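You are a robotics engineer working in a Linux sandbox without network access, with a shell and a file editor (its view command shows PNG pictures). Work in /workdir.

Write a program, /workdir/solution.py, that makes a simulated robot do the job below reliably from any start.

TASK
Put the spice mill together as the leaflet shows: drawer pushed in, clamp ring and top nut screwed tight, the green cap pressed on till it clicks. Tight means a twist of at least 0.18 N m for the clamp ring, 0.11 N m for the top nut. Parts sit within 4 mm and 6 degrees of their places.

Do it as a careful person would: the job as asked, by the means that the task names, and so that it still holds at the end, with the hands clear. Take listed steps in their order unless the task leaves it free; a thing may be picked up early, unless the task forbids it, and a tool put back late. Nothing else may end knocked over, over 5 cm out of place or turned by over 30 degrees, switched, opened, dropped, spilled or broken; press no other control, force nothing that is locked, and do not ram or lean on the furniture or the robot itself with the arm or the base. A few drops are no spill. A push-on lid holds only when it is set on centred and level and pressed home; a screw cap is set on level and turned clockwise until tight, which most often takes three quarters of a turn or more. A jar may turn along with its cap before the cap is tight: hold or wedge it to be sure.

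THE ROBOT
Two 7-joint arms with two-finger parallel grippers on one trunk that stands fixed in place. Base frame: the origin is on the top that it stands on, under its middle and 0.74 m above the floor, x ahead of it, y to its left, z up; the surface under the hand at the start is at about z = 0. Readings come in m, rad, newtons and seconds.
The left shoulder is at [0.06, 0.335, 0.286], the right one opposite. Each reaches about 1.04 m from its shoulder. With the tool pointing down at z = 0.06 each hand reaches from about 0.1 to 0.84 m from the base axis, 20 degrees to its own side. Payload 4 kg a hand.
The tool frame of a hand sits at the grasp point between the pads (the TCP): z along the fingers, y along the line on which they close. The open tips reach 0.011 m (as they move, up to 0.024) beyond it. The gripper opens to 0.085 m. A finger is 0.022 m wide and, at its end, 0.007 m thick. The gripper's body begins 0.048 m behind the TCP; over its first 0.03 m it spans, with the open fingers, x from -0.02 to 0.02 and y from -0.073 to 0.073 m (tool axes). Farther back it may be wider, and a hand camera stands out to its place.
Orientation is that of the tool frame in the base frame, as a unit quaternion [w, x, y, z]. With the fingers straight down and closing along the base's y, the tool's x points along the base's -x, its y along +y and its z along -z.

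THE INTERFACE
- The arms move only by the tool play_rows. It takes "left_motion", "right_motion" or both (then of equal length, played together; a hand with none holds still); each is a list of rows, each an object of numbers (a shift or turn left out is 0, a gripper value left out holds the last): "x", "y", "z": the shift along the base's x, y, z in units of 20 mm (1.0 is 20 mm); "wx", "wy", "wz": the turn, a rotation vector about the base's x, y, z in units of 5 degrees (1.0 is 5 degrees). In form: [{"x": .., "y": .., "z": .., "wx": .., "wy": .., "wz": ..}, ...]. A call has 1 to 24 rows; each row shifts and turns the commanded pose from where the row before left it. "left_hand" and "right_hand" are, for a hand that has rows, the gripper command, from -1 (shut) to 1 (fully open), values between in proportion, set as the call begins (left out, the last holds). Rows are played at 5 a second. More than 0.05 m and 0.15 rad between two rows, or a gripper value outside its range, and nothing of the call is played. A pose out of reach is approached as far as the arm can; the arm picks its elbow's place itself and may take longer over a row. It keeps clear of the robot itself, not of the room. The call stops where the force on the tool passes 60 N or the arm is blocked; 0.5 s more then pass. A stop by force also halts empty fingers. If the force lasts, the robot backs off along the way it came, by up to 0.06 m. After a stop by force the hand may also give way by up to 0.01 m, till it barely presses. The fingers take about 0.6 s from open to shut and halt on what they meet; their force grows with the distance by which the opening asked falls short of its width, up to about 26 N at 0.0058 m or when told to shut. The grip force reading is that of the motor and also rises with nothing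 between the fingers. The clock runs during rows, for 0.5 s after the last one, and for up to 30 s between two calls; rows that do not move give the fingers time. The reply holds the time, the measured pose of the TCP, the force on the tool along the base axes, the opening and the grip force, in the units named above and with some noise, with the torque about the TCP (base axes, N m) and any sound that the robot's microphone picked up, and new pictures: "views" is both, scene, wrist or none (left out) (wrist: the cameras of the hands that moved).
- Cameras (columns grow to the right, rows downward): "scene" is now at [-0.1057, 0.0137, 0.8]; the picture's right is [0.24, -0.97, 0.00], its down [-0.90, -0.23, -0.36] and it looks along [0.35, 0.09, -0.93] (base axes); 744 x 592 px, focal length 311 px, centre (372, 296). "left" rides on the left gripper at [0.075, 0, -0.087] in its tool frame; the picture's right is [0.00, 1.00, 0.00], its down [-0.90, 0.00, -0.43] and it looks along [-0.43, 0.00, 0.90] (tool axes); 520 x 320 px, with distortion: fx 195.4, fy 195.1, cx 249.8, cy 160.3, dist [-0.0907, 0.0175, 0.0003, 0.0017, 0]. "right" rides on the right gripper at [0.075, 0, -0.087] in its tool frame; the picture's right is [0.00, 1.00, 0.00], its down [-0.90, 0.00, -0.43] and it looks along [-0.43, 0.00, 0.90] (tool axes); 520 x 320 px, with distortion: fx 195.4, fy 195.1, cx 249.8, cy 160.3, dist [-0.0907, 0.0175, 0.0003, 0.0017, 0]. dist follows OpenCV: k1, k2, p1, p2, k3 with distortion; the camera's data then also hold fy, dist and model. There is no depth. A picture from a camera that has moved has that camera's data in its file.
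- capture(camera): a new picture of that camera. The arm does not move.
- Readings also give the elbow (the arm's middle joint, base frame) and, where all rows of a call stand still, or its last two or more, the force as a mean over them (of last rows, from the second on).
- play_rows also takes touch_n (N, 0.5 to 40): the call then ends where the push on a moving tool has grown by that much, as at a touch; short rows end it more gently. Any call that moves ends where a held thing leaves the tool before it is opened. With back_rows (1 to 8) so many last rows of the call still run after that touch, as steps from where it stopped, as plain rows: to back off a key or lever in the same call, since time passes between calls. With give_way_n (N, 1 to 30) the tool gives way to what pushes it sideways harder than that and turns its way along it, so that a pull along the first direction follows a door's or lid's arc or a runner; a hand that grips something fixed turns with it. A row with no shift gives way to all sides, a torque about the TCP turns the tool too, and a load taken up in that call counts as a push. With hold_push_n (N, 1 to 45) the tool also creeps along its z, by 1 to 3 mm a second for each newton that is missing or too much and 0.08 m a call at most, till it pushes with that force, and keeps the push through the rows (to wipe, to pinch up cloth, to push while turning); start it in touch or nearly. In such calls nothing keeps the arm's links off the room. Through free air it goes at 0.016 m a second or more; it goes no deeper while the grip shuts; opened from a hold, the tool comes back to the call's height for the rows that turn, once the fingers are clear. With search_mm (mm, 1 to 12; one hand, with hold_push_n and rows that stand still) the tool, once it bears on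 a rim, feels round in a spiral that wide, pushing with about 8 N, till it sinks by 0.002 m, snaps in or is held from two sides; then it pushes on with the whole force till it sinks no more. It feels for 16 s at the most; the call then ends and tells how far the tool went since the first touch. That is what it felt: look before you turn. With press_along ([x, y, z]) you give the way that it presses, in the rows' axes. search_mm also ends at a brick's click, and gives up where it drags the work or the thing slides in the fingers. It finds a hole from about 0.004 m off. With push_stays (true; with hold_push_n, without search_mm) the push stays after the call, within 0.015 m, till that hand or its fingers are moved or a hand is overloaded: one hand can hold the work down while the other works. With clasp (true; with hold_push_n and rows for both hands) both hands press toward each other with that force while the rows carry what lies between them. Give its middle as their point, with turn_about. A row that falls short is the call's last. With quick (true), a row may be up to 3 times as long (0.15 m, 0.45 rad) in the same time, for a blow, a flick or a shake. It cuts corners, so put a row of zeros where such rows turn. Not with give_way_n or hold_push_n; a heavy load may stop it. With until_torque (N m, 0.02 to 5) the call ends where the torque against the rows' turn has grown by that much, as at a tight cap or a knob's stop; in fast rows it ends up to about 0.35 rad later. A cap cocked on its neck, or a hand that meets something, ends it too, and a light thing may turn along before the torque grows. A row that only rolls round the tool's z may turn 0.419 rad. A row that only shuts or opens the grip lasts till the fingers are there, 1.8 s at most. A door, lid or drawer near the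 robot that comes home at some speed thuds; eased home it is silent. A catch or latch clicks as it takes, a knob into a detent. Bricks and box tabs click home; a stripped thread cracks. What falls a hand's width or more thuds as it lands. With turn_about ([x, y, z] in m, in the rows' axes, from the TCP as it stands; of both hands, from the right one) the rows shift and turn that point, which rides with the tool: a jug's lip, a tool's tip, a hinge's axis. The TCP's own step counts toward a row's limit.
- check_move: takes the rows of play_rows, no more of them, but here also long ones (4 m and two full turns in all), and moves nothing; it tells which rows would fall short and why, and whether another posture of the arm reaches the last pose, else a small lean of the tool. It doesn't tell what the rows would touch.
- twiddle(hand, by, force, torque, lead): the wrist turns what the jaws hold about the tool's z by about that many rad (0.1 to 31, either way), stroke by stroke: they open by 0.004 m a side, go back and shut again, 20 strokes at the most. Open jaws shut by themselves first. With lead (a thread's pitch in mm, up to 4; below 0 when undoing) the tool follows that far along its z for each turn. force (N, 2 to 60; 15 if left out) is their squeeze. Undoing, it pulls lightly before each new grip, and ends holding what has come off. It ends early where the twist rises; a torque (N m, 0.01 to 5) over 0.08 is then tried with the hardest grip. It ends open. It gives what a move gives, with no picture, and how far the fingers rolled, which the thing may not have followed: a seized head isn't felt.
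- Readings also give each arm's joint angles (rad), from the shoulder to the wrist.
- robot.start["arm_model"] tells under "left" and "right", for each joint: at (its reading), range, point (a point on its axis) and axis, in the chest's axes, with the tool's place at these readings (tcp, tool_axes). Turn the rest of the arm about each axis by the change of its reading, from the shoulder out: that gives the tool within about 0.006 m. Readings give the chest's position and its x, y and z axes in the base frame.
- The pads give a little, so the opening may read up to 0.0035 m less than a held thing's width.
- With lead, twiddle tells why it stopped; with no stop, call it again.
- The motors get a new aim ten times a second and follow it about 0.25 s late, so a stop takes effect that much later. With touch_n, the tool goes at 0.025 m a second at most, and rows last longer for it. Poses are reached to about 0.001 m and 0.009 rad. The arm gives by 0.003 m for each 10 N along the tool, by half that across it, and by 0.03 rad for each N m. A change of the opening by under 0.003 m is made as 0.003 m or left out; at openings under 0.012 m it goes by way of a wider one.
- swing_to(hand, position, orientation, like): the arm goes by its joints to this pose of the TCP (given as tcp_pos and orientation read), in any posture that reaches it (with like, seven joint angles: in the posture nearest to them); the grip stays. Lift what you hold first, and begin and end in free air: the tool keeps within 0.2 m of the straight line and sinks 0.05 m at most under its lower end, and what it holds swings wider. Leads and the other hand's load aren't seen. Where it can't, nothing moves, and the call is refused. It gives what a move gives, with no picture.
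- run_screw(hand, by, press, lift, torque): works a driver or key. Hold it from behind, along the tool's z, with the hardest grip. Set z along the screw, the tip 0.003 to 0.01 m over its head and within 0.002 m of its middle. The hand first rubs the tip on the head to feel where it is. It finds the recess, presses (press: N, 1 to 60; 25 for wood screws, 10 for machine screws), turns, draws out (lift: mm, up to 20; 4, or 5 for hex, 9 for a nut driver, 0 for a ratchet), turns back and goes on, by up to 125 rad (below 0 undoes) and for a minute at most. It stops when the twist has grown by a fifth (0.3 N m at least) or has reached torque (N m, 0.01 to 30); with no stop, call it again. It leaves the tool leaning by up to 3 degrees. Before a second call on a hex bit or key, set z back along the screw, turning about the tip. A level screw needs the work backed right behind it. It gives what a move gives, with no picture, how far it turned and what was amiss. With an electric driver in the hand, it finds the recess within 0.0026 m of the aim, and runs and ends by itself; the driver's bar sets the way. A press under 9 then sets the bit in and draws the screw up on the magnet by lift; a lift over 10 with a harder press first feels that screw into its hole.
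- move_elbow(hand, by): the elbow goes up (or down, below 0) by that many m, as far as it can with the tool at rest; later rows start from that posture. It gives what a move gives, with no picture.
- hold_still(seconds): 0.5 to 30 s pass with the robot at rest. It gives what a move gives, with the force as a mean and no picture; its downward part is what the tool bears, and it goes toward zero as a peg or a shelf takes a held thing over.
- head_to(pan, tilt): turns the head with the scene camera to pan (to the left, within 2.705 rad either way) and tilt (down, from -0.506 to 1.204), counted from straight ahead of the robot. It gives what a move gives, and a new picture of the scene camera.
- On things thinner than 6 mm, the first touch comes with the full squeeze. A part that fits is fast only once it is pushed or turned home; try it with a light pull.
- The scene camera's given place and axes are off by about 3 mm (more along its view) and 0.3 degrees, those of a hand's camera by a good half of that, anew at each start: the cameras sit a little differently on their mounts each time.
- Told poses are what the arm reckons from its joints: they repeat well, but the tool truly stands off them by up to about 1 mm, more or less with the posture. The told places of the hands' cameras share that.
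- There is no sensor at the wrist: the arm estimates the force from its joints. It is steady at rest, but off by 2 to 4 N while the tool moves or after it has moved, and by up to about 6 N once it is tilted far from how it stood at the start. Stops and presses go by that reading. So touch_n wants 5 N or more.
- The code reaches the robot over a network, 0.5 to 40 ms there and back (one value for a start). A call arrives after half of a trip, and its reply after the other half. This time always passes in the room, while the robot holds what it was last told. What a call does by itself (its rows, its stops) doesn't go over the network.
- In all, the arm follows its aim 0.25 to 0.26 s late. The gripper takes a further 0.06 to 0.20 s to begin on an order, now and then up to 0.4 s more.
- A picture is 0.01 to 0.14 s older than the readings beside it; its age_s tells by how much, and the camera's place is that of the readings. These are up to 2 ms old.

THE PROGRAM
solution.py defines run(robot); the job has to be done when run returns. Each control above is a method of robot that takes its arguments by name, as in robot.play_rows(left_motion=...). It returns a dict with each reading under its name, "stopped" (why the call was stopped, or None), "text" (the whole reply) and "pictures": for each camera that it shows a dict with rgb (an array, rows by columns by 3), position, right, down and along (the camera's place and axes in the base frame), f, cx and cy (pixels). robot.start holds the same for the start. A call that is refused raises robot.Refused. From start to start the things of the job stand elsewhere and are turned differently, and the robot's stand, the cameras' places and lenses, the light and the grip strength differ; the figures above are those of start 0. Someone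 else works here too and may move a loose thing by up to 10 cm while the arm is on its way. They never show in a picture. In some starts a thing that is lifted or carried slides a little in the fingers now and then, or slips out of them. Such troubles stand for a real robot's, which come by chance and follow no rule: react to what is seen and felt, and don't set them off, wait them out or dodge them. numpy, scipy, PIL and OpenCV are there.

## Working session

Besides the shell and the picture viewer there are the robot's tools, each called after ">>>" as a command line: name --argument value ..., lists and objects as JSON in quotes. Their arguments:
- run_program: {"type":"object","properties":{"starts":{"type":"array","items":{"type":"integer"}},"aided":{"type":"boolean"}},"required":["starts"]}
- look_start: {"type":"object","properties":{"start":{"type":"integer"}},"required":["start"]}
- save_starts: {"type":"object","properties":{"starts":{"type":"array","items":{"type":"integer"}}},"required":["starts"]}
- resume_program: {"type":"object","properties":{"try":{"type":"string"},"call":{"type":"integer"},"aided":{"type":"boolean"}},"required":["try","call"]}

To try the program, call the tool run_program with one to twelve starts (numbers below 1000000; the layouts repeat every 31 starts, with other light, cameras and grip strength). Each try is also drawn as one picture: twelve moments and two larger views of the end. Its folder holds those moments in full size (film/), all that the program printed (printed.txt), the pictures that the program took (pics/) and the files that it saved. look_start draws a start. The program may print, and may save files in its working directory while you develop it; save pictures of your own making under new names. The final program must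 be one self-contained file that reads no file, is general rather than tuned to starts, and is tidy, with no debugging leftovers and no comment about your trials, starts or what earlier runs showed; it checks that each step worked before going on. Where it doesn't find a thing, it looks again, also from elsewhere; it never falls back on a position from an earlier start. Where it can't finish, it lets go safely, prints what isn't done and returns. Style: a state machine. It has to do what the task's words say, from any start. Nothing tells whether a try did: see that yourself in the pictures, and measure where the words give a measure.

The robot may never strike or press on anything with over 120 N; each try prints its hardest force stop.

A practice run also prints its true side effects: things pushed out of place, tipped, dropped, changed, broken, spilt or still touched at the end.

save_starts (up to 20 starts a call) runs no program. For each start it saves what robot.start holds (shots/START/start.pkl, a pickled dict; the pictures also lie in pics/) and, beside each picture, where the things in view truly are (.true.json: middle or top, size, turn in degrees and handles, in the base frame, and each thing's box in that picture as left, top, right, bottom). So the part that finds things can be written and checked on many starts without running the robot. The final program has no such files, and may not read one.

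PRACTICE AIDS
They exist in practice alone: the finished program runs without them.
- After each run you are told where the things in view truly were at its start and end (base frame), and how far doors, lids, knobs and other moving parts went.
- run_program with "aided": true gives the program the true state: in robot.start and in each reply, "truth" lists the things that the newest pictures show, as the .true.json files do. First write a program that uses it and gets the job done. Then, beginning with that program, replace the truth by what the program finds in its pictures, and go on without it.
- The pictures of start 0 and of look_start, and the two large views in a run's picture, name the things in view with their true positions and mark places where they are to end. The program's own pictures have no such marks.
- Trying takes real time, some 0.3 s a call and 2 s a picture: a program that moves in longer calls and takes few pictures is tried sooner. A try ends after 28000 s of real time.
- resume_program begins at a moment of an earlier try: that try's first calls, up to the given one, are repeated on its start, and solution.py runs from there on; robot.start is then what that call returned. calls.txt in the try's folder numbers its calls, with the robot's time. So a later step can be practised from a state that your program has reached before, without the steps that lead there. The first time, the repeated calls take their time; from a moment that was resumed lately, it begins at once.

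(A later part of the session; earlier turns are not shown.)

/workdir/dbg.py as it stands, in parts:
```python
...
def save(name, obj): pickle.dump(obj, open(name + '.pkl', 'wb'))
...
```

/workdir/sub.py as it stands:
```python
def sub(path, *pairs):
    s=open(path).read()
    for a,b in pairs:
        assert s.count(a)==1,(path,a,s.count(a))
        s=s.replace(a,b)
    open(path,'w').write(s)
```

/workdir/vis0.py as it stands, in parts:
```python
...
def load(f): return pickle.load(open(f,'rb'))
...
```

```bash
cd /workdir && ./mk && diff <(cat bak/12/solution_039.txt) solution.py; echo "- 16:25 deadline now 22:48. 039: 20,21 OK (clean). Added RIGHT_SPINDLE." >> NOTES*
```

```text
1351a1352,1362
>     def centring(self, part):
>         """The hand and the pose in which its fingers, shutting along the crank, draw a part onto the mill's axis.
> 
>         The pose lies a little beyond the axis, since the crank's weight takes up the spindle's play again.
>         """
>         handle, along = part.handles[0], heading(self.world.crank_bearing())
>         p = self.world.box.pose(np.array(part.seat) * MM + handle.point(handle.low + 4)) - 1.2 * MM * along
>         tools = [Pose(p + tip_reach(handle.width * MM) * EZ, frame(-EZ, side * np.cross(EZ, along))) for side in (1, -1)]
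>         return min(((self.ease(hand, tool), hand, tool) for hand in self.world.rig.hands for tool in tools),
>                    key=by_cost)[1:]
> 
2546a2558,2579
>     def overhang(self):
>         """How much farther from the mill's axis the crank's pin was last seen than the crank is long."""
>         return length(level(self.world.parts['crank'].pose(PIN) - self.world.box.pose.p)) - PIN[0]
> 
>     def right_spindle(self):
>         """Stands the spindle upright by its nut where it leans, with the lid, to the crank's side of its play."""
>         nut, lid = self.world.parts['top nut'], self.world.parts['lid']
>         width = nut.handles[0].width * MM
>         for _ in range(2):
>             if self.overhang() < 2 * MM:
>                 return
>             hand, tool = self.planner.centring(nut)
>             self.travel(hand, tool.shifted(Planner.APPROACH * EZ), width + 0.018)
>             if self.advance(hand, tool) > 4 * MM:
>                 raise Mishap('the fingers do not get round the top nut')
>             expect_no_stop(self.rig.grip(hand, width - MM))
>             lid.pose = lid.pose.shifted(level(self.world.box.pose.p - lid.pose.p))
>             self.back_off(hand, width + 0.018)
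>             self.turn_crank()
>         if self.overhang() > 3 * MM:
>             self.doubts.append('the spindle leans by %.1f mm' % (self.overhang() / MM))
> 
2578a2612
>     RIGHT_SPINDLE = 'stand the spindle upright'
2608a2643
>             State.RIGHT_SPINDLE: self.right_spindle,
```

>>> run_program --starts '[22,23]' --aided false

```text
start 22: the program ran to its end; ended at 648 s after 227 calls; force stops 0; side effects: none; picture: runs/040_start22/film.png
truly, at the start (base frame, m): spice mill box middle [0.145, 0.028, 0.053], turned 75.0 degrees; mill drawer middle [0.214, 0.446, 0.032], turned -96.0 degrees; burr ring middle [0.292, 0.273, 0.023], turned -157.0 degrees; mill spindle middle [0.34, 0.22, 0.078], turned -90.0 degrees; mill hopper middle [0.45, -0.146, 0.03], turned 59.0 degrees; hopper lid middle [0.315, -0.298, 0.024], turned -90.0 degrees; thrust washer middle [0.391, 0.229, 0.016], turned -88.0 degrees; mill crank middle [0.221, -0.198, 0.035], turned -42.0 degrees; lock collar middle [0.169, 0.284, 0.016], turned -68.0 degrees; crank knob middle [0.228, -0.365, 0.013], turned 120.0 degrees; clamp ring middle [0.138, 0.174, 0.016], turned -150.0 degrees; top nut middle [0.141, -0.235, 0.016], turned -123.0 degrees; knob cap middle [0.197, -0.116, 0.019], turned 172.0 degrees; spice mill leaflet middle [0.53, 0.26, 0.133], turned -90.0 degrees; white work board middle [0.29, 0.07, 0.012], turned -90.0 degrees
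truly, at the end (base frame, m): spice mill box middle [0.145, 0.028, 0.053], turned 75.0 degrees; mill drawer middle [0.214, 0.446, 0.032], turned -96.0 degrees; burr ring middle [0.292, 0.273, 0.023], turned -157.0 degrees; mill spindle middle [0.34, 0.22, 0.078], turned -90.0 degrees; mill hopper middle [0.45, -0.146, 0.03], turned 59.0 degrees; hopper lid middle [0.315, -0.298, 0.024], turned -90.0 degrees; thrust washer middle [0.391, 0.229, 0.016], turned -88.0 degrees; mill crank middle [0.221, -0.198, 0.035], turned -42.0 degrees; lock collar middle [0.169, 0.284, 0.016], turned -68.0 degrees; crank knob middle [0.228, -0.365, 0.013], turned 120.0 degrees; clamp ring middle [0.353, -0.185, 0.02], turned -121.0 degrees; top nut middle [0.141, -0.235, 0.016], turned -123.0 degrees; knob cap middle [0.311, 0.152, 0.019], turned -129.0 degrees; checked towel middle [0.275, 0.62, 0.024], its own corners [[0.172, 0.707, 0.005], [0.249, 0.627, 0.001], [0.393, 0.628, 0.001], [0.309, 0.512, 0.002]], 16% lying open; yellow t-shirt middle [0.26, -0.497, 0.032], its own corners (two of the hem, then the upper outer ends) [[0.265, -0.576, 0.001], [0.256, -0.504, 0.001], [0.359, -0.448, 0.001], [0.184, -0.552, 0.001]], the middle of its top edge [0.283, -0.413, 0.005], 20% lying open
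Mishap (stand the box ready): no grasp gets at the box
Mishap (stand the box ready): no grasp gets at the box
Mishap (stand the box ready): no grasp gets at the box
Mishap (stand the box ready): no grasp gets at the box
Mishap (recover): the left hand fell short of its goal
Mishap (stand the box ready): no grasp gets at the box
Not done: stand the box ready; put the drawer in; push the drawer home; put the burr ring in; set the clamp ring on; screw the clamp ring tight; put the spindle in; put the hopper on; put the lid on; put the thrust washer on; put the crank on; put the lock collar on; set the top nut on; screw the top nut tight; put the knob on; press the cap on; turn the crank to its place; stand the spindle upright; check the finished mill

start 23: the program ran to its end; ended at 1491 s after 562 calls; force stops 0; side effects: none; picture: runs/040_start23/film.png
truly, at the start (base frame, m): spice mill box middle [0.172, -0.154, 0.05], turned 16.0 degrees; mill drawer middle [0.38, 0.225, 0.032], turned -59.0 degrees; burr ring middle [0.336, 0.098, 0.023], turned 134.0 degrees; mill spindle middle [0.39, 0.02, 0.078], turned -90.0 degrees; mill hopper middle [0.424, -0.34, 0.035], turned 5.0 degrees; hopper lid middle [0.365, -0.498, 0.024], turned -90.0 degrees; thrust washer middle [0.391, -0.136, 0.016], turned -124.0 degrees; mill crank middle [0.271, -0.349, 0.035], turned 120.0 degrees; lock collar middle [0.211, 0.083, 0.016], turned 15.0 degrees; clamp ring middle [0.316, -0.205, 0.02], turned -161.0 degrees; knob cap middle [0.257, -0.513, 0.019], turned 126.0 degrees; spice mill leaflet middle [0.58, 0.06, 0.133], turned -90.0 degrees; yellow t-shirt middle [0.31, -0.697, 0.032], its own corners (two of the hem, then the upper outer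 ends) [[0.315, -0.776, 0.001], [0.306, -0.704, 0.001], [0.409, -0.648, 0.001], [0.234, -0.752, 0.001]], the middle of its top edge [0.333, -0.613, 0.005], 20% lying open; white work board middle [0.34, -0.13, 0.012], turned -90.0 degrees
truly, at the end (base frame, m): spice mill box middle [0.269, -0.048, 0.053], turned -71.0 degrees; mill drawer middle [0.25, -0.056, 0.042], turned -71.0 degrees; burr ring middle [0.268, -0.048, 0.089], turned -170.0 degrees; mill spindle middle [0.269, -0.049, 0.132], turned 43.0 degrees; mill hopper middle [0.269, -0.047, 0.121], turned 33.0 degrees; hopper lid middle [0.269, -0.049, 0.15], turned 114.0 degrees; thrust washer middle [0.269, -0.049, 0.166], turned -175.0 degrees; mill crank middle [0.28, -0.079, 0.193], turned -71.0 degrees; crank knob middle [0.289, -0.108, 0.195], turned -57.0 degrees; clamp ring middle [0.269, -0.048, 0.096], turned -95.0 degrees; top nut middle [0.27, -0.05, 0.199], turned 117.0 degrees; knob cap middle [0.29, -0.108, 0.215], turned 103.0 degrees; yellow t-shirt middle [0.31, -0.697, 0.032], its own corners (two of the hem, then the upper outer ends) [[0.315, -0.776, 0.001], [0.306, -0.704, 0.001], [0.409, -0.648, 0.001], [0.234, -0.752, 0.001]], the middle of its top edge [0.333, -0.613, 0.005], 20% lying open; checked towel middle [0.324, 0.42, 0.024], its own corners [[0.222, 0.507, 0.005], [0.299, 0.427, 0.001], [0.443, 0.428, 0.001], [0.358, 0.312, 0.002]], 16% lying open
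Mishap (put the hopper on): stopped in row 11 (right hand): the held thing left the tool; the commanded pose is now the measured one
Mishap (put the hopper on): stopped in row 3 (right hand): the held thing left the tool; the commanded pose is now the measured one
Mishap (put the lid on): stopped in row 9 (right hand): the held thing left the tool; the commanded pose is now the measured one
The mill is put together.
```

```bash
cd /workdir && sed -n '/def place_box/,/def insert_drawer/p' src/j_fit.py; sed -n '/def pads_clear/,/def crank_way/p' src/f_plan.py; ls runs/040_start22/pics | head -60
```

```text
    def place_box(self):
        """Has the box stand flat where both hands can work on it, and measures the cameras against it."""
        world, box = self.world, self.world.box
        self.inspect(box)
        self.find_front()
        site, blockers = self.planner.site()
        world.reserved = [(MILL_ROOM, site), (DRAWER_ROOM, site)]
        for part in blockers:
            self.inspect(part)
            self.restage(part)
        if site is not box.pose:
            self.move_part(box, lambda grasp: [(0, site)])
        for hand in self.rig.hands:
            self.calibrate(hand)
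        box.fitted = True

    def insert_drawer(self):
    def pads_clear(self, grasp, shifts, pose):
        """For each of these shifts of a part in the fingers, whether the pads stay off what the part lies on."""
        tip, half = tip_reach(grasp.width), grasp.width / 2
        points = list(itertools.product((-0.011, 0.011), (-half - 0.01, -half, half, half + 0.01), (tip, tip - 0.03)))
        if abs(self.world.inside_board(pose.p)) < 0.05:
            outline = np.vstack([gripper(grasp.width + spare).points for spare in (0, SPARE / 2)])
            points = np.vstack([points, outline[outline[:, 2] > tip - 0.025]])
        points = grasp.tool(pose)(points - shifts[:, None])
        bottom = pose(grasp.part.shape.points)[:, 2].min()
        floor = bottom + 1.2 * MM if bottom > BOX.high[2] / 2 else self.world.ground(points, 2 * MM)
        return (points[..., 2] - floor).min(1) > 0.6 * MM

    def room(self, grasp, pose):
        """The least gap round the open hand on its way in to a part with this pose."""
        world, tool, shape = self.world, grasp.tool(pose), gripper(grasp.opening)
        if world.headroom(shape, tool) < 0 or gap_between(shape, tool, grasp.part.shape, pose, MM) < 0:
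            return -1.0
        things = world.obstacles(without=[grasp.part])
        return min(world.room(shape, tool.shifted(-back * tool.z), things) for back in (0, 0.02, self.APPROACH))

    def options(self, part, handles, pitches):
        """Grasps within reach, the easiest first."""
        found = []
        for handle, hand in itertools.product(handles, self.world.rig.hands):
            for R, pitch in tool_axes(part, handle, pitches):
                grasp = Grasp(part, handle, hand, plain_hold(handle, R), pitch)
                tool = grasp.tool(part.pose)
                found.append((self.ease(hand, tool) + angle(tool.z, -EZ) / 60 + 0.2 * hand.resting, grasp))
        return sorted(found, key=by_cost)

    def choose(self, part, handles, pitches, goals=None):
        """The best grasp and where it takes the part; `goals(grasp)` lists the poses that would do, with their costs."""
        best = (np.inf, None, None)
        for cost, plain in self.options(part, handles, pitches):
            if cost >= best[0]:
                break
            shifts, weakness = other_holds(plain.handle, plain.hold.R.T, plain.pitch)
            clear = self.pads_clear(plain, shifts, part.pose)
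            shifts, weakness = shifts[clear], weakness[clear]
            if not clear.any():
                continue

            @functools.lru_cache(maxsize=None)
            def take(k):
                grasp = plain.shifted(shifts[k])
                return cost + weakness[k] + self.crowding(grasp, part.pose), grasp

            least, firmest = take(0)
            if goals is None:
                best = min(best, (least, firmest, None), key=by_cost)
            elif least < best[0]:
                ends = [(extra + self.ease(plain.hand, firmest.tool(goal)), goal) for extra, goal in goals(firmest)]
                for extra, goal in sorted(ends, key=by_cost):
                    clear = least + extra < best[0] and self.pads_clear(plain, shifts, goal)
                    total, grasp = take(np.argmax(clear)) if np.any(clear) else (np.inf, None)
                    if total + extra < best[0]:
                        best = min(best, (total + extra + self.tightness(self.room(grasp, goal)), grasp, goal), key=by_cost)
        return best[1:]

    def crowding(self, grasp, pose):
        """Sets how wide the hand opens for a grasp, and gives the cost of the things around it."""
        costs = []
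        for spare, cost in ((SPARE, 0), (SPARE / 2, 0.4)):
            grasp.opening = min(WIDEST, grasp.width + spare)
            costs.append((cost + self.tightness(self.room(grasp, pose)), grasp.opening))
            if costs[-1][0] < 0.4:
                break
        cost, grasp.opening = min(costs)
        return cost

    @staticmethod
    def tightness(room):
        return np.inf if room < 1.5 * MM else 2 * max(0.0, 1 - room / 0.012) ** 2

    def easiest(self, grasp, goals):
        """Of these poses with their costs, the best one for setting down what is held."""
        shape, things = gripper(grasp.opening), self.world.obstacles()
        best = (np.inf, None)
        for cost, goal in sorted(((cost + self.ease(grasp.hand, grasp.tool(goal)), goal) for cost, goal in goals), key=by_cost):
            if cost < best[0]:
                tool = grasp.tool(goal)
                room = min(self.world.room(shape, tool, things, 0.008), self.world.headroom(shape, tool) + 0.008)
                best = min(best, (cost + (0.008 - room) / MM, goal), key=by_cost)
        return best[1]

    def stagings(self, part):
        """For any grasp, poses of a part on free spots: upright, so nearly that it rights itself, or else on its side."""
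        shape, box = part.shape, self.world.box
        if part.name == 'spindle':
            return lambda grasp: [((grasp.pitch / 75) ** 2, Pose(self.world.holder.p, about(EZ, yaw)))
                                  for yaw in range(0, 360, 15)]
        spots = self.world.free_spots(part, 5)
        tipping = bearing([shape.middle[2], shape.points[shape.points[:, 2] < MM, 0].max()]) * part.round
        stances = [(tilt / 25, tilt) for tilt in (0, 15, 30) if tilt <= max(0, tipping - 20)]
        stances += [(5, 90)] * (part.pose.tilt > 60) + [(5.5, 105)] * (part.pose.tilt > 120)

        def goals(grasp):
            found = []
            for cost, tilt in stances if grasp.pitch else stances[:1]:
                R = about(grasp.hold.R[1], -tilt * np.sign(grasp.pitch))
                lean = angle(R @ grasp.hold.R[2], -EZ)
                foot = level(R @ shape.middle) + EZ * (shape.points @ R[2]).min()
                for (rank, spot), yaw in itertools.product(enumerate(spots), range(0, 360, 30) if lean < 68 else ()):
                    askew = abs(wrap(yaw - box.pose.yaw)) / 90 if part.name == 'drawer' else 0
                    found.append((cost + lean / 60 + 0.1 * rank + askew, Pose(spot, about(EZ, yaw)) @ Pose(-foot, R)))
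            return found

        return goals

    def site(self):
        """Where to build the mill, and the parts that have to be cleared from there."""
        world, box = self.world, self.world.box
        drawer = world.parts['drawer']
        sites = [(0.6, Pose(world.board([x, y, BOARD_TOP]), about(EZ, yaw)))
                 for x in np.arange(-0.07, 0.071, 0.02) for y in np.arange(-0.34, 0.341, 0.02)
                 for yaw in range(0, 360, 15) if abs(world.board([x, y, 0])[1]) < 0.16]
        if box.pose.tilt < 1 and world.inside_board(box.pose(BOX.solids[0].corners)).min() > -0.01:
            sites.append((0, box.pose))
        loose = [part for part in world.parts.values() if part is not box and part.pose]
        outlines = [(part, part.pose(part.shape.points[::4])) for part in loose]
        outlines += [(None, pose(shape.points[::4])) for shape, pose in world.obstacles(without=world.parts.values())]
        outlines = [(part, points[points[:, 2] < 0.15]) for part, points in outlines]
        ranked = []
        for cost, site in sites:
            cost += 3 * length(level(site.p) - [0.32, 0, 0]) + length(site.p - box.pose.p)
            blockers = []
            for part, points in outlines:
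                local = level(site.inv(points))
                gap = np.hypot(local[:, 0], local[:, 1]).min() - MILL_ROOM.high[0]
                if part is not drawer:
                    gap = min(gap, DRAWER_ROOM.distance(local).min())
                cost += 0.3 * np.clip(1 - gap / 0.04, 0, 1)
                if gap < 0:
                    cost += np.inf if part is None else 1
                    blockers.append(part)
            ranked.append((cost, len(ranked), site, blockers))
        for cost, _, site, blockers in sorted(ranked):
            if np.isfinite(cost) and self.workable(site):
                return site, blockers
        raise Mishap('there is no place to build the mill')

    def workable(self, site):
        """Whether both hands can work over a box standing here, and the left or right one at its drawer."""
        hands, drawer = self.world.rig.hands, self.world.parts['drawer']
        if any(hand.strain(Pose(site(height * EZ), frame(-EZ, EX)), roll=False) > 0.4
               for hand in hands for height in (0.08, 0.3)):
            return False
        front = drawer.handles[0].point(10) + np.array(drawer.seat) * MM
        hand = min(hands, key=lambda hand: length(hand.shoulder - drawer.middle))
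        tools = [[site @ Pose(front - out * EY, frame(-EZ, side * EX)) for out in (DRAWER_OUT, 0)] for side in (1, -1)]
        return all(hand.strain(tool, roll=False) < 0.6 for tool in tools[0]) and all(
            self.world.room(gripper(0.02), pair[0], self.world.fixtures.values()) > 0.015 for pair in tools)

    def spin(self, grasp):
        """The turn of a round part on its seat that leaves the hand at ease, its camera toward the mill's axis."""
        seat = self.world.seat(grasp.part)
        inward = level(self.world.box.pose.p - seat.p)

        def cost(R):
            tool = grasp.tool(Pose(seat.p, R))
            facing = angle(tool.R[:, 0], inward) / 90 if grasp.part.seat[0] else 0
            return grasp.hand.strain(tool) + abs(grasp.hand.roll(tool)) / 150 + facing

        return min((about(EZ, a) for a in range(0, 360, 15)), key=cost)

    def drawer_push(self, out):
        """The hand and the pose in which its shut fingers stand before the drawer's knob, that far out."""
        tools = [self.world.box.pose @ Pose([0, -0.094 - out, 0.022 + tip_reach(0)], frame(-EZ, side * EX))
                 for side in (1, -1)]
        return min(itertools.product(self.world.rig.hands, tools), key=lambda option: self.ease(*option))

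    def crank_way(self, degrees):
000_left.json
000_left.png
000_right.json
000_right.png
000_scene.json
000_scene.png
007_scene.json
007_scene.png
009_left.json
009_left.png
012_left.json
012_left.png
014_left.json
014_left.png
017_left.json
017_left.png
019_left.json
019_left.png
023_right.json
023_right.png
026_right.json
026_right.png
030_right.json
030_right.png
032_right.json
032_right.png
034_right.json
034_right.png
037_right.json
037_right.png
039_right.json
039_right.png
042_right.json
042_right.png
045_right.json
045_right.png
047_right.json
047_right.png
050_right.json
050_right.png
053_right.json
053_right.png
056_right.json
056_right.png
070_right.json
070_right.png
073_right.json
073_right.png
076_right.json
076_right.png
078_right.json
078_right.png
095_left.json
095_left.png
097_left.json
097_left.png
101_left.json
101_left.png
103_left.json
103_left.png
```

View /workdir/runs/040_start22/film.png

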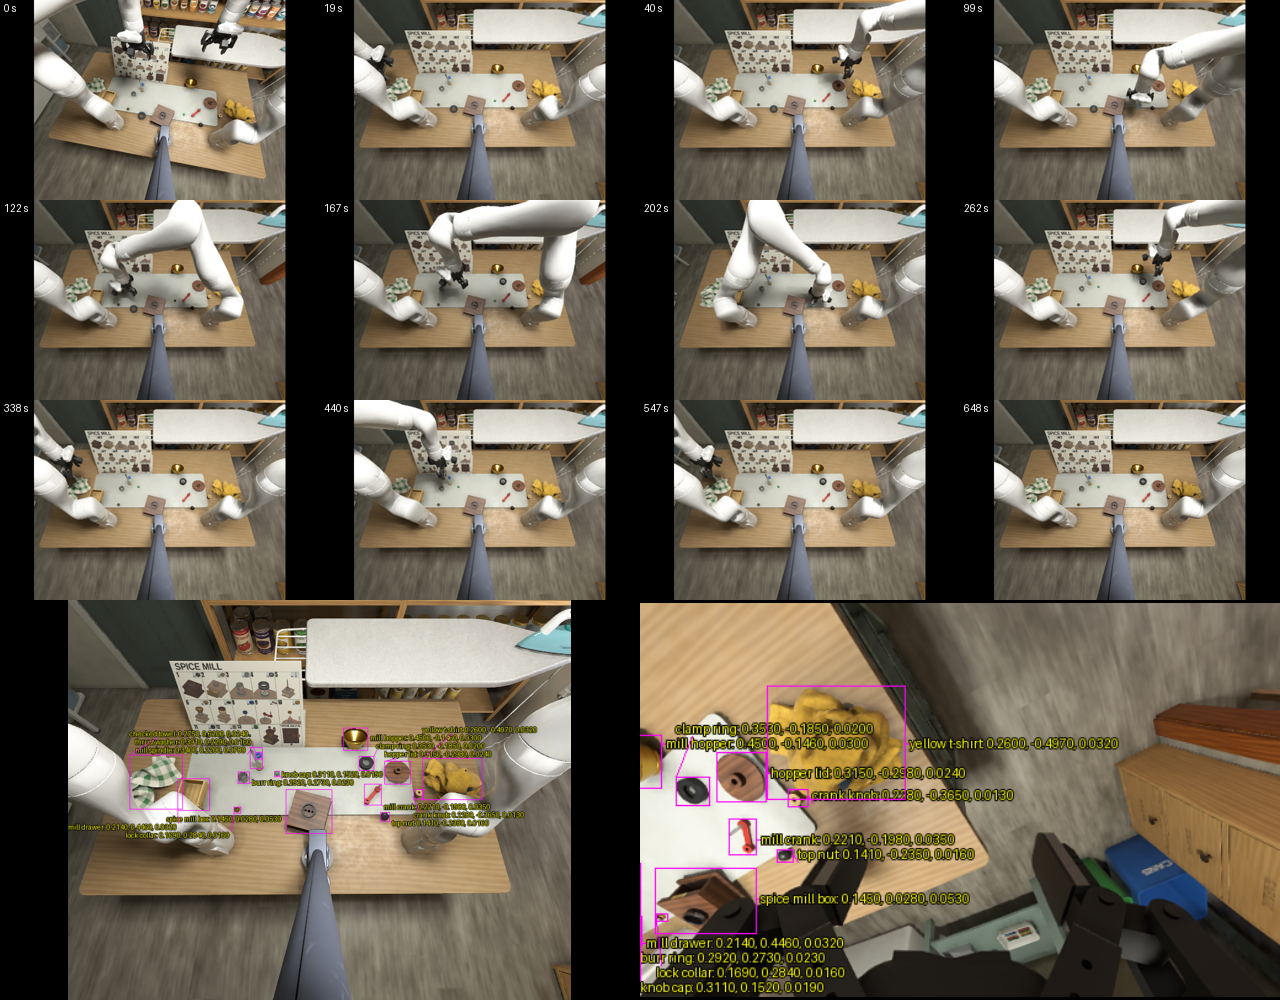

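```bash
cd /workdir && sed -n '1,/def place_box/p' src/j_fit.py; sed -n '/^class Hand/,/^class Rig/p' src/e_arm.py; sed -n '/^def tool_axes/,/def ease/p' src/f_plan.py
```

```text
# ----------------------------------------------------------------------------
# Handling parts and fitting them (heights of a fit are given in mm above the seat)
# ----------------------------------------------------------------------------

THREAD_TRAVEL = 6
LIFT = 0.035
HOLD_MARGIN = 0.12


class Fitter(Scout):
    """Takes parts, moves them and puts them on the mill."""

    def __init__(self, robot):
        super().__init__(robot)
        self.doubts = []

    # ---- taking and setting down ----

    def close_on(self, grasp):
        """Closes a hand on a part; draws it back again if the part is not there."""
        hand, part = grasp.hand, grasp.part
        tool = grasp.tool(part.pose)
        self.travel(hand, tool.shifted(-Planner.APPROACH * tool.z), grasp.opening)
        if self.reach(hand, tool) and not self.rig.grip(hand, 0) and grasp.held:
            grasp.hold = grasp.hold.shifted(((hand.pose.inv @ part.pose).p - grasp.hold.p) * [1, 0, 1])
            return True
        self.back_off(hand, grasp.opening)
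        return False

    def lift(self, grasp):
        grasp.hand.load, grasp.part.fell = grasp, False
        if grasp.part is self.world.in_holder:
            self.world.in_holder = None
        self.slide(grasp.hand, grasp.hand.aim.shifted(LIFT * EZ))

    def see_hold(self, grasp, view):
        """Finds where a part sits between the fingers while it still stands; False if that is far from the aim."""
        part = grasp.part
        prior = freedom((2, 0.3, 0.2), (1 if grasp.handle.width < 7 else 0.1, 0.1, 0.1 if part.round else 2))
        fit = find_shape(part.shape, view.masked([]), [grasp.hold], grid(1, 12, 0, 0), prior, view.tool, margin=HOLD_MARGIN)
        astray = (fit.pose.p - grasp.hold.p) * EX
        if fit.support < PART_SEEN:
            return True
        if length(astray) > 3.5 * MM:
            return False
        trust = min(0.6, 2 * (fit.support - PART_SEEN))
        grasp.hold = fit.pose.shifted((trust - 1) * astray)
        return True

    def see_slide(self, grasp, view):
        """Notes it if a part has slid down between the fingers, or sags."""
        part, hold, pads = grasp.part, grasp.hold, tip_reach(grasp.width) * EZ
        lever = level(hold(part.shape.middle))
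        poses, prior, least = [hold], freedom((0.1, 0.3, 3), 0.1), 2.5 * MM
        if length(lever) > 0.012:
            poses = [hold.turned(about(np.cross(lever, EZ), sag), pads) for sag in range(-2, 13, 2)]
            prior, least = freedom((0.5, 0.5, 3), (3, 3, 0.1 if part.round else 1)), 1.5 * MM
        shifts = grid(1, 0, 0, 8) + 4 * MM * EZ
        fit = find_shape(part.shape, view.masked([]), poses, shifts, prior, view.tool, margin=HOLD_MARGIN)
        moved = np.linalg.norm(fit.pose(part.shape.points) - hold(part.shape.points), axis=1).max()
        if fit.support >= PART_SEEN and moved > least:
            grasp.hold = fit.pose

    def pick(self, part, goals=None):
        """Lifts a part in a grasp that it can be fitted with; stands it on a free spot first where that is needed."""
        doubted = False
        for _ in range(7):
            self.inspect(part)
            grasp = None
            if part.pose.tilt < 2 or part is self.world.in_holder:
                grasp, _ = self.planner.choose(part, part.fitting_handles, [0], goals)
            if grasp is None:
                self.restage(part)
            elif self.close_on(grasp):
                if self.see_hold(grasp, self.look(grasp.hand, part)) or doubted:
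                    self.lift(grasp)
                    return grasp
                self.back_off(grasp.hand, grasp.opening)
                doubted = True
        raise Mishap('the %s cannot be picked up' % part.name)

    def set_down(self, hand, goal):
        grasp = hand.load
        tool = grasp.tool(goal)
        self.travel(hand, tool.shifted(0.025 * EZ))
        if grasp.part.name == 'spindle':
            self.feel_in(hand, tool, 5.5 * MM, 0, 40)
            self.world.in_holder = grasp.part if hand.pose.p[2] < tool.p[2] + 5.5 * MM else None
        elif self.advance(hand, tool.shifted(-2 * MM * EZ), 7, 3 * MM) > 12 * MM:
            raise Mishap('something lies where the %s was to go' % grasp.part.name)
        hand.load = None
        self.world.note(grasp.part, goal)
        self.back_off(hand, grasp.opening)

    def carry(self, grasp, goal):
        """Takes a part to the goal; False if the fingers did not find it."""
        if not self.close_on(grasp):
            return False
        self.lift(grasp)
        self.set_down(grasp.hand, goal)
        return True

    def move_part(self, part, goals):
        """Moves a part to one of the poses that `goals(grasp)` lists; makes room first if no grasp gets at it."""
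        for _ in range(4):
            grasp, goal = self.planner.choose(part, part.handles, PITCHES, goals)
            if grasp and self.carry(grasp, goal):
                return
            if not grasp and not self.clear_round(part) and not self.pluck(part):
                raise Mishap('no grasp gets at the ' + part.name)
            self.inspect(part)
        raise Mishap('the %s cannot be moved' % part.name)

    def clear_round(self, part):
        """Moves the nearest loose part that can be taken away from this one, if there is any."""
        world = self.world
        gaps = {other: gap_between(part.shape, part.pose, other.shape, other.pose, 0.06) for other in world.parts.values()
                if other.pose and not other.fitted and other not in (part, world.box, world.in_holder)}
        for other in sorted((other for other in gaps if gaps[other] < 0.06), key=gaps.get):
            self.inspect(other)
            grasp, goal = self.planner.choose(other, other.handles, PITCHES, self.planner.stagings(other))
            if grasp and self.carry(grasp, goal):
                return True
        return False

    def pluck(self, part):
        """Pinches a small part whichever way there is room, and lays it on a free spot just as it lay."""
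        if part.shape.radius > SMALL:
            return False
        bundle, lying, part.pose = part.bundled(), part.pose, None
        within = bundle.pose.inv @ lying
        grasp, goal = self.planner.choose(bundle, bundle.handles, PITCHES, self.planner.stagings(bundle))
        if grasp:
            self.carry(grasp, goal)
        part.pose = bundle.pose @ within
        return grasp is not None

    def restage(self, part):
        self.move_part(part, self.planner.stagings(part))

    def put_back(self, hand):
        """Takes what a hand holds clear of the mill and sets it down."""
        grasp, world = hand.load, self.world
        part, pose = grasp.part, hand.aim @ grasp.hold
        if world.box.pose and length(level(pose(part.shape.middle) - world.box.pose.p)) < 0.12:
            rise = world.mill_top() + 0.015 - pose(part.shape.points)[:, 2].min()
            self.slide(hand, hand.aim.shifted(max(rise, 0.01) * EZ), stride=0.008)
        goal = self.planner.easiest(grasp, self.planner.stagings(part)(grasp))
        if goal is None:
            raise Mishap('there is no room to set the %s down' % part.name)
        self.set_down(hand, goal)

    def withdraw(self):
        """Empties both hands safely and parks them."""
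        for hand in sorted(self.rig.hands, key=lambda hand: hand.load is not None):
            if hand.load and not hand.load.held:
                hand.load.part.pose, hand.load.part.fell, hand.load = None, True, None
            if hand.load:
                self.put_back(hand)
            elif self.world.way_room(hand, [hand.pose], hand.opening) < 0.02:
                self.back_off(hand, hand.opening + 8 * MM)
            self.park(hand)

    # ---- the box and its drawer ----

    def place_box(self):
class Hand:
    """One arm: its latest readings, the pose that it was told, and what it can reach."""

    def __init__(self, name, start):
        self.name = name
        self.side = 1 if name == 'left' else -1
        self.shoulder = np.add(start['arm_model'][name]['point'][1], start['chest position'])
        self.mount = MOUNT
        self.white = None
        self.load = None
        self.read(start)
        self.aim, self.sure = self.pose, True
        aside = level(self.shoulder) + 0.36 * heading(70 * self.side) + 0.33 * EZ
        self.rest = Pose(aside, self.unrolled(aside, -EZ) @ about(EZ, 40 * self.side))

    @property
    def resting(self):
        return length(self.aim.p - self.rest.p) < 0.02

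    def read(self, reply):
        w, x, y, z = reply[self.name + '_orientation']
        self.pose = Pose(reply[self.name + '_tcp_pos'], Rotation.from_quat([x, y, z, w]).as_matrix())
        self.force = np.array(reply[self.name + '_contact_force'])
        self.moment = np.array(reply[self.name + '_moment'])
        self.opening = reply[self.name + '_opening']
        self.joints = np.array(reply[self.name + '_joint angles'])
        self.elbow = np.array(reply[self.name + '_elbow'])

    def posture(self, p, z):
        """Elbow, wrist and the elbow's axis for a tool at p pointing along z, with the elbow up."""
        wrist = p - WRIST_TO_TCP * z
        span = np.linalg.norm(wrist - self.shoulder)
        out = (wrist - self.shoulder) / span
        hinge = unit(np.cross(EZ, out))
        run = (UPPER_ARM ** 2 - FOREARM ** 2 + span ** 2) / (2 * span)
        rise = np.sqrt(max(UPPER_ARM ** 2 - run ** 2, 0))
        return self.shoulder + run * out + rise * np.cross(out, hinge), wrist, hinge

    def links(self, pose):
        """Points along the arm, from the shoulder to the gripper's root."""
        elbow, wrist, _ = self.posture(pose.p, pose.z)
        joints = self.shoulder, elbow, wrist, pose.p - 0.2 * pose.z
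        return np.vstack([np.linspace(a, b, 8) for a, b in zip(joints, joints[1:])])

    def unrolled(self, p, z):
        """The tool's orientation with the wrist in the middle of its roll."""
        elbow, wrist, hinge = self.posture(p, z)
        y = -swung(wrist - elbow, z) @ hinge
        return np.column_stack([np.cross(y, z), y, z])

    def roll(self, pose):
        return bearing(self.unrolled(pose.p, pose.z).T @ pose.R[:, 0])

    def plain_joints(self, pose):
        """About the joint angles that reach a pose with the elbow up."""
        elbow, wrist, hinge = self.posture(pose.p, pose.z)
        upper, fore = elbow - self.shoulder, wrist - elbow
        return np.radians([-self.side * bearing(wrist - self.shoulder), 90 - bearing([upper @ np.cross(hinge, EZ), upper[2]]),
                           0, angle(upper, fore), 0, angle(fore, pose.z), self.side * self.roll(pose)])

    def strain(self, pose, roll=True):
        """How near a pose is to the arm's limits: 0 is easy, over 1 is out of reach."""
        elbow, wrist, hinge = self.posture(pose.p, pose.z)
        span = np.linalg.norm(wrist - self.shoulder)
        outward = wrist - self.shoulder
        if np.hypot(*outward[:2]) < 0.12 or abs(bearing(outward)) > 125:
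            return 2.0
        by_mast = (-self.side * bearing(outward) - 72) / 22 if self.side * wrist[1] < 0.14 else 0
        return max(0.0, (0.30 - span) / 0.047, (span - 0.64) / 0.07, by_mast,
                   (angle(wrist - elbow, pose.z) - 90) / 20, (abs(self.roll(pose)) - 100) / 42 if roll else 0)

    def straight(self, start, end, stride=0.045, sweep=0.14):
        """Poses on the straight way from start to end, one for each row."""
        spin = turn_between(start.R, end.R)
        n = int(np.ceil(max(np.linalg.norm(end.p - start.p) / stride, np.linalg.norm(spin) / sweep, 1e-3)))
        return [Pose(start.p + (end.p - start.p) * k / n, turn(spin * k / n) @ start.R) for k in range(1, n + 1)]

    def across(self, start, end):
        """Poses from start to end that go round the shoulder and keep the wrist within its roll."""
        joint = self.side * np.degrees(self.joints[6])
        first, last = self.roll(start), self.roll(end)
        if abs(first) > 145:
            first = joint + wrap(first - joint)
        lean = turn_between(np.eye(3), swung(start.z, end.z))
        ends = [level(pose.p - WRIST_TO_TCP * pose.z - self.shoulder) for pose in (start, end)]
        radii, bearings = [length(end) for end in ends], [bearing(end) for end in ends]
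        chord = np.linalg.norm(np.linspace(*ends, 20), axis=1)
        circling = chord.min() < min(*radii, 0.27) - 0.01 or abs(bearings[1] - bearings[0]) > 180

        def at(s):
            z = turn(lean * s) @ start.z
            p = start.p + (end.p - start.p) * s
            if circling:
                radius = np.interp(s, (0, 1), radii) - max(0.0, np.mean(radii) - 0.3) * np.sin(np.pi * s)
                p = level(self.shoulder + WRIST_TO_TCP * z) + radius * heading(np.interp(s, (0, 1), bearings)) + p[2] * EZ
            return Pose(p, self.unrolled(p, z) @ about(EZ, first + (last - first) * s))

        count = len(self.straight(start, end))
        for _ in range(5):
            way = [at(k / count) for k in range(1, count + 1)]
            excess = max(max(length(b.p - a.p) / 0.048, length(turn_between(a.R, b.R)) / 0.147)
                         for a, b in zip([start] + way, way))
            if excess < 1:
                break
            count = int(count * min(excess, 2.5)) + 1
        return way


class Rig:
def tool_axes(part, handle, pitches):
    """Orientations of the tool, in the part's frame, that close across a handle."""
    first = bearing(part.pose.R.T @ np.cross(EZ, part.pose.z)) if part.pose.tilt > 3 else 0
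    for side in first + np.arange(0, 360, 15) if handle.wall is None else (handle.wall, handle.wall + 180):
        closing = heading(side)
        for pitch in pitches:
            z = about(closing, pitch) @ -EZ
            R = np.column_stack([np.cross(closing, z), closing, z])
            if abs((part.pose.R @ closing)[2]) < 0.45 and angle(part.pose.R @ z, -EZ) < 68:
                yield R, pitch


def plain_hold(handle, R):
    """The part's pose in a tool so turned whose fingertips are at the handle's lower end."""
    return Pose(handle.point(handle.low) - R[:, 2] * tip_reach(handle.width * MM), R).inv


def other_holds(handle, R, pitch):
    """Shifts from the plain hold that leave enough of the handle between the pads, and how weak each is."""
    if pitch == 0:
        return np.outer([0, 1.5 * MM, 3 * MM], EZ), np.zeros(3)
    line = np.outer(np.linspace(-1, handle.high - handle.low, 12), R[2]) * MM
    shifts = grid(1, 10, 0, 8) - 4 * MM * EZ - line.mean(0)
    inside = (line + shifts[:, None]) / MM
    cover = np.clip(np.minimum(11 - np.abs(inside[..., 0]), -inside[..., 2]), 0, 3.5).mean(1)
    weakness = 0.4 * (3.5 - cover) + 0.01 * np.linalg.norm(inside.mean(1) + 6 * EZ, axis=1)
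    order = [k for k in np.argsort(weakness) if cover[k] > 1.2]
    return shifts[order], weakness[order]


class Planner:
    """Chooses the hand and the grasp for taking a part from where it is to one of several poses."""

    APPROACH = 0.045

    def __init__(self, world):
        self.world = world

    def ease(self, hand, tool):
```

>>> save_starts --starts '[22]'

```text
shots/22: start.pkl, pics/000_scene.true.json, pics/000_right.true.json, pics/000_left.true.json
```

```bash
cd /workdir && cat tsv.py; ls worlds; python -c "
import json
for t in json.load(open('shots/22/pics/000_scene.true.json')): print(t)
" | cut -c1-200; sed -n '/def find_front/,/^    def /p;/def inspect/,/^    def /p;/def fit_closely/,/^    def /p' src/i_scout.py; cat tp2.py | head -40
```

```text
"""production survey on kept pictures -> worlds/S.pkl"""
from rv import *
def TR(s):
    T={}
    for c in ['scene','left','right']:
        for t in json.load(open(f'shots/{s%31}/pics/000_{c}.true.json'))['things']: T[t['name']]=t
    return T
def data(s):
    vs=[]
    if s<31:
        T=TR(s)
        for h in('left','right'):
            for k in range(4):
                p,o=load(f'runs/008_start{s}/sv{k}{h}.pkl'); v=View(p); v.hand=h
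                tool=Pose(o[h+'_tcp_pos'],told_camera(p).R@MOUNT.R.T); v.tool=tool
                v=v.masked([tool(b.corners) for b in gripper(.085).solids if b.span[2,1]>-0.065]); vs.append(v)
                for t in o.get('truth') or []: T[t['name']]=t
        return vs,View(load(f'runs/008_start{s}/scene.pkl')[0]),T
    d=glob.glob(f'runs/*_start{s}/T0.pkl')[0][:-7]
    for h in('left','right'):
        for k in range(5): v=kept(f'{d}/sv{k}{h}'); v.hand=h; vs.append(v)
    return vs,kept(d+'/scene'),load(d+'/T0.pkl')
if __name__=='__main__':
  for s in eval(sys.argv[1]):
    vs,sc,T=data(s); sp=Spy(Fake()); sp.T=T; w=Dev(sp); W=w.world; t0=time.time()
    for h in w.rig.hands: h.pose=h.aim=h.rest
    w.rig.overview=lambda pan: sc
    w.find_room()
    for h in w.rig.hands:
        own=[v for v in vs if v.hand==h.name]; h.white=board_white(own,W.board)
        for v in own: v.white=h.white
    n=[0]
    def scan(): n[0]+=1; return vs if n[0]==1 else []
    w.scan=scan; Job.survey(w); o=[]
    for p in W.parts.values():
        t=sp.truth(p.name)
        if p.pose is None or not t or length(p.middle-t['centre'])>0.006 or abs(p.pose.tilt-t['tilt'])>6: o.append(p.name+' '+w.err(p))
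    print(s,'%.0fs'%(time.time()-t0),'; '.join(o),flush=True); save('worlds/%d'%s,snapshot(w))
0.pkl
1.pkl
13.pkl
2.pkl
31.pkl
33.pkl
35.pkl
36.pkl
40.pkl
43.pkl
44.pkl
45.pkl
5.pkl
7.pkl
time_s
things
    def fit_closely(self, part):
        """Fits a loose part to close pictures from more and more sides, till it is sure how the part lies.

        A part that was missed before is looked at from a new side.
        """
        world, views = self.world, []
        wanted = EZ + 0.5 * bool(part.misses) * heading(130 * part.misses)
        while True:
            views.append(self.look_at(part, wanted=wanted, unlike=views))
            fit, lead = Search(world, part, views).closely(part.middle)
            if fit.support < FAINT or len(views) == 4:
                return fit
            may_lean = abs(world.inside_board(part.middle)) < part.shape.radius or part is world.in_holder
            plain = fit.support >= PLAIN and not may_lean and max(fit.pose.tilt, part.pose.tilt) <= 1
            if lead > SURE and (plain or len(views) > 1):
                return fit
            world.note(part, fit.pose, part.pose)
            toward_robot = np.sign(part.pose.z @ level(world.rig.middle - part.middle))
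            wanted = EZ + 1.3 * level(part.pose.z) * toward_robot * (1, 1, -1, 0)[len(views)]

    def see_lying(self, part):
    def inspect(self, part):
        """Finds how a loose part lies; one that slipped out of the fingers may also have ended up on the mill."""
        box, ways = self.world.box, [self.see_lying]
        if part.fell and box.fitted:
            elsewhere = part.pose and length(level(part.middle - box.pose.p)) > 0.1 + part.shape.radius
            ways.insert(1 if elsewhere else 0, self.see_perched)
        if not any(see(part) for see in ways):
            part.pose, part.misses = None, part.misses + 1
            raise Mishap('the %s is not to be found' % part.name)

    def find_front(self):
    def find_front(self):
        """Turns the box's frame so that its front is the side with the brass plate."""
        box = self.world.box
        sides = [box.pose @ Pose(R=about(EZ, 90 * quarter)) for quarter in range(4)]
        signs = [[] for _ in sides]
        for side, seen in sorted(zip(sides, signs), key=lambda pair: -pair[0].R[0, 1]):
            if not seen and max(itertools.chain([0], *signs)) < 0.12:
                view = self.look_at(box, side([0, -0.06, 0.05]), 0.05, wanted=EZ - side.R[:, 1])
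                pose = fit_shape(BOX, box.pose, [view], freedom(2, 0.5)).pose
                for found, sign in zip(signs, plate_signs(view, pose)):
                    found += [] if sign is None else [sign]
        box.pose = sides[np.argmax([max(found, default=0.06) for found in signs])]

    def calibrate(self, hand):
from t import *
def plan(w,s):
    W=w.world; P=w.planner; o=[]; t0=time.time()
    for h in w.rig.hands: h.pose=h.aim=h.rest
    t=w.s.truth('box'); W.box.pose=W.box.pose@Pose(R=about(EZ,90*round(wrap(t['yaw']-W.box.pose.yaw)/90)))
    site,bl=P.site(); W.reserved=[(MILL_ROOM,site),(DRAWER_ROOM,site)]
    for p in bl:
        g,goal=P.choose(p,p.handles,PITCHES,P.stagings(p)); o.append('clear %s %s'%(p.name,g and g.pitch))
        if g: p.pose=goal
    if site is not W.box.pose:
        g,goal=P.choose(W.box,W.box.handles,PITCHES,lambda g:[(0,site)]); o.append('box %s'%(g and g.pitch)); W.box.pose=site
    W.box.fitted=True
    for n,p in list(W.parts.items())[1:]:
        if p.pose is None: o.append(n+' ?'); p.pose=W.seat(p); p.fitted=True; continue
        c=chain(W,P,p)
        if c: o.append(n[:6]+':'+' '.join(c))
        g=P.choose(p,p.fitting_handles,[0],(lambda g:[(0,W.seat(p)@Pose([0,-DRAWER_OUT,0]))]) if n=='drawer' else None)[0]
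        if not g: o.append(n+' NOFIT')
        p.pose=W.seat(p); p.fitted=True
        if n=='drawer': W.reserved=W.reserved[:1]
        if n=='spindle': W.in_holder=None
        if n in('clamp ring','top nut') and g:
            st=[P.stop(h,p) is not None for h in (w.rig.other(g.hand),g.hand)]
            if not all(st): o.append('NOBRACE %s %s %s'%(n,g.hand.name,st))
    print(s,np.round(site.p*1e3),round(site.yaw),', '.join(o),'%.0fs'%(time.time()-t0),flush=True)
for s in eval(sys.argv[1]): plan(world(load('worlds/%d.pkl'%s)) if os.path.exists('worlds/%d.pkl'%s) else layout(s),s)
```

```bash
cd /workdir && python - <<'EOF'
from PIL import Image
a=Image.open('runs/040_start22/pics/007_scene.png').crop((270,230,480,420)).resize((840,760),Image.LANCZOS)
import glob
fs=sorted(glob.glob('runs/040_start22/pics/*.png')); print([f[-13:-4] for f in fs])
W=Image.new('RGB',(840+1040,960))
W.paste(a,(0,0))
for k,n in enumerate(('034_right','037_right','039_right','042_right','045_right','047_right')):
    W.paste(Image.open('runs/040_start22/pics/%s.png'%n),(840+520*(k%2),320*(k//2)))
W.save('/tmp/a.png')
EOF
```

```text
['/000_left', '000_right', '000_scene', '007_scene', '/009_left', '/012_left', '/014_left', '/017_left', '/019_left', '023_right', '026_right', '030_right', '032_right', '034_right', '037_right', '039_right', '042_right', '045_right', '047_right', '050_right', '053_right', '056_right', '070_right', '073_right', '076_right', '078_right', '/095_left', '/097_left', '/101_left', '/103_left', '/105_left', '/107_left', '/110_left', '113_right', '115_right', '118_right', '120_right', '122_right', '125_right', '127_right', '129_right', '132_right', '134_right', '136_right', '/140_left', '/142_left', '/144_left', '/146_left', '/148_left', '151_right', '154_right', '156_right',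 '158_right', '160_right', '164_right', '166_right', '168_right', '170_right', '173_right', '175_right', '/178_left', '/180_left', '/182_left', '/184_left', '/187_left', '190_right', '192_right', '194_right', '196_right', '198_right', '201_right', '203_right', '206_right', '208_right', '210_right', '212_right', '/216_left', '/219_left', '/226_left', '/229_left', '/231_left', '/233_left', '/235_left', '239_right', '241_right', '244_right', '246_right', '248_right', '251_right', '253_right', '256_right', '258_right', '260_right', '262_right']
```

View /tmp/a.png

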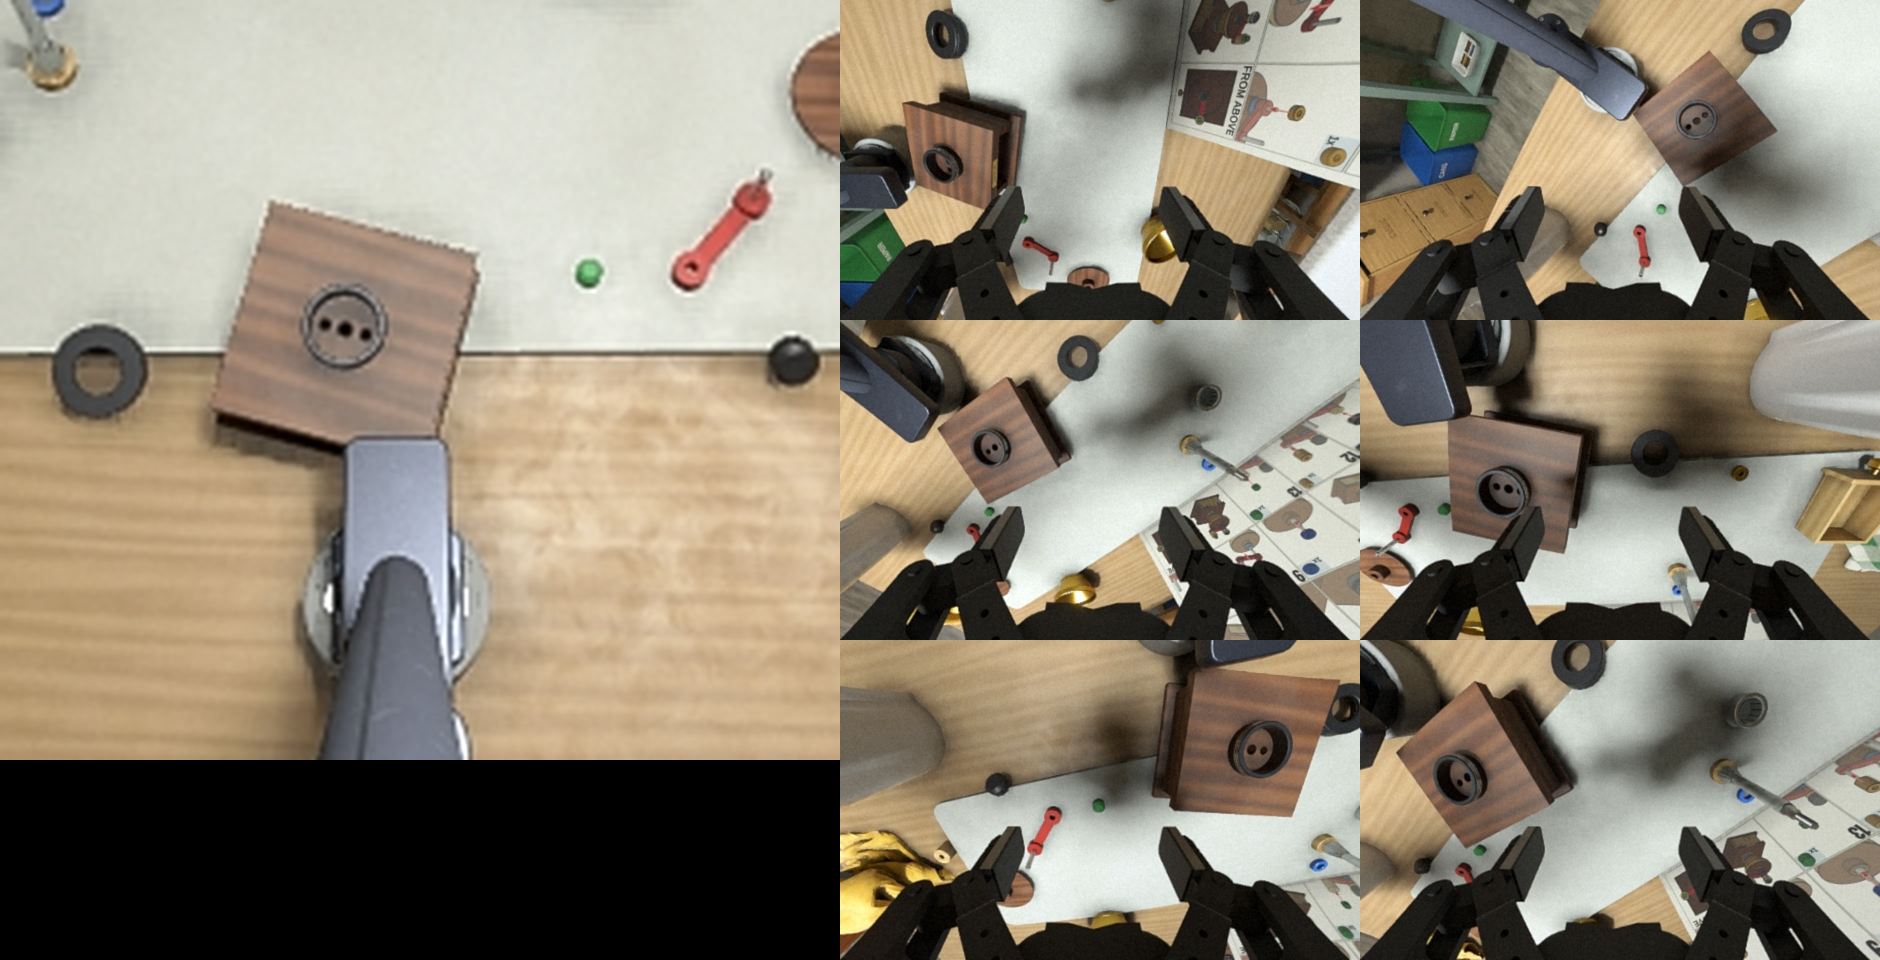

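```bash
cd /workdir && cat t.py | head -40; timeout 250 python tp2.py "[22]"
```

```text
from sub import sub
sub('src/i_scout.py',
('''    def inspect(self, part):
        """Finds from close by how a loose part lies; where it is gone, looks round for it."""
        world = self.world
        if part.pose is None:
            raise Mishap('the %s is not to be seen' % part.name)
        for _ in range(3):
''','''    def see_lying(self, part):
        """Finds from close by how a part lies on the board or the table; where it is gone, looks round for it."""
        world = self.world
        for _ in range(3 if part.pose else 0):
'''),
('''            world.note(part, fit.pose, part.pose)
            return
        part.pose, part.misses = None, part.misses + 1
        raise Mishap('the %s is not where it was seen' % part.name)
''','''            world.note(part, fit.pose, part.pose)
            return True
        return False

    def see_perched(self, part):
        """Looks from all sides whether a part lies on the mill or leans against it."""
        world = self.world
        subject, centre = world.box, level(world.box.pose.p) + 0.55 * world.mill_top() * EZ
        wide = 0.085 + part.shape.radius
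        for radius, reach in ((wide, wide), (part.shape.radius, 0.015)):
            views = []
            for side in (0, 120, 240):
                views.append(self.look_at(subject, centre, radius, EZ + 0.4 * heading(side), views))
            search = Perch(world, part, views)
            fit = search.around(centre, reach)
            if fit.support < FAINT / 2:
                return False
            subject, centre = part, fit.pose(part.shape.middle)
        if search.exact(fit.pose).support < SURE:
            return False
        world.note(part, fit.pose)
        return search.gap(fit.pose) < 4 * MM or self.see_lying(part)
Traceback (most recent call last):
  File "/workdir/tp2.py", line 1, in <module>
    from t import *
  File "/workdir/t.py", line 2, in <module>
    sub('src/i_scout.py',
    ~~~^^^^^^^^^^^^^^^^^^
  File "/workdir/sub.py", line 4, in sub
    assert s.count(a)==1,(path,a,s.count(a))
           ^^^^^^^^^^^^^
AssertionError: ('src/i_scout.py', '    def inspect(self, part):\n        """Finds from close by how a loose part lies; where it is gone, looks round for it."""\n        world = self.world\n        if part.pose is None:\n            raise Mishap(\'the %s is not to be seen\' % part.name)\n        for _ in range(3):\n', 0)
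```

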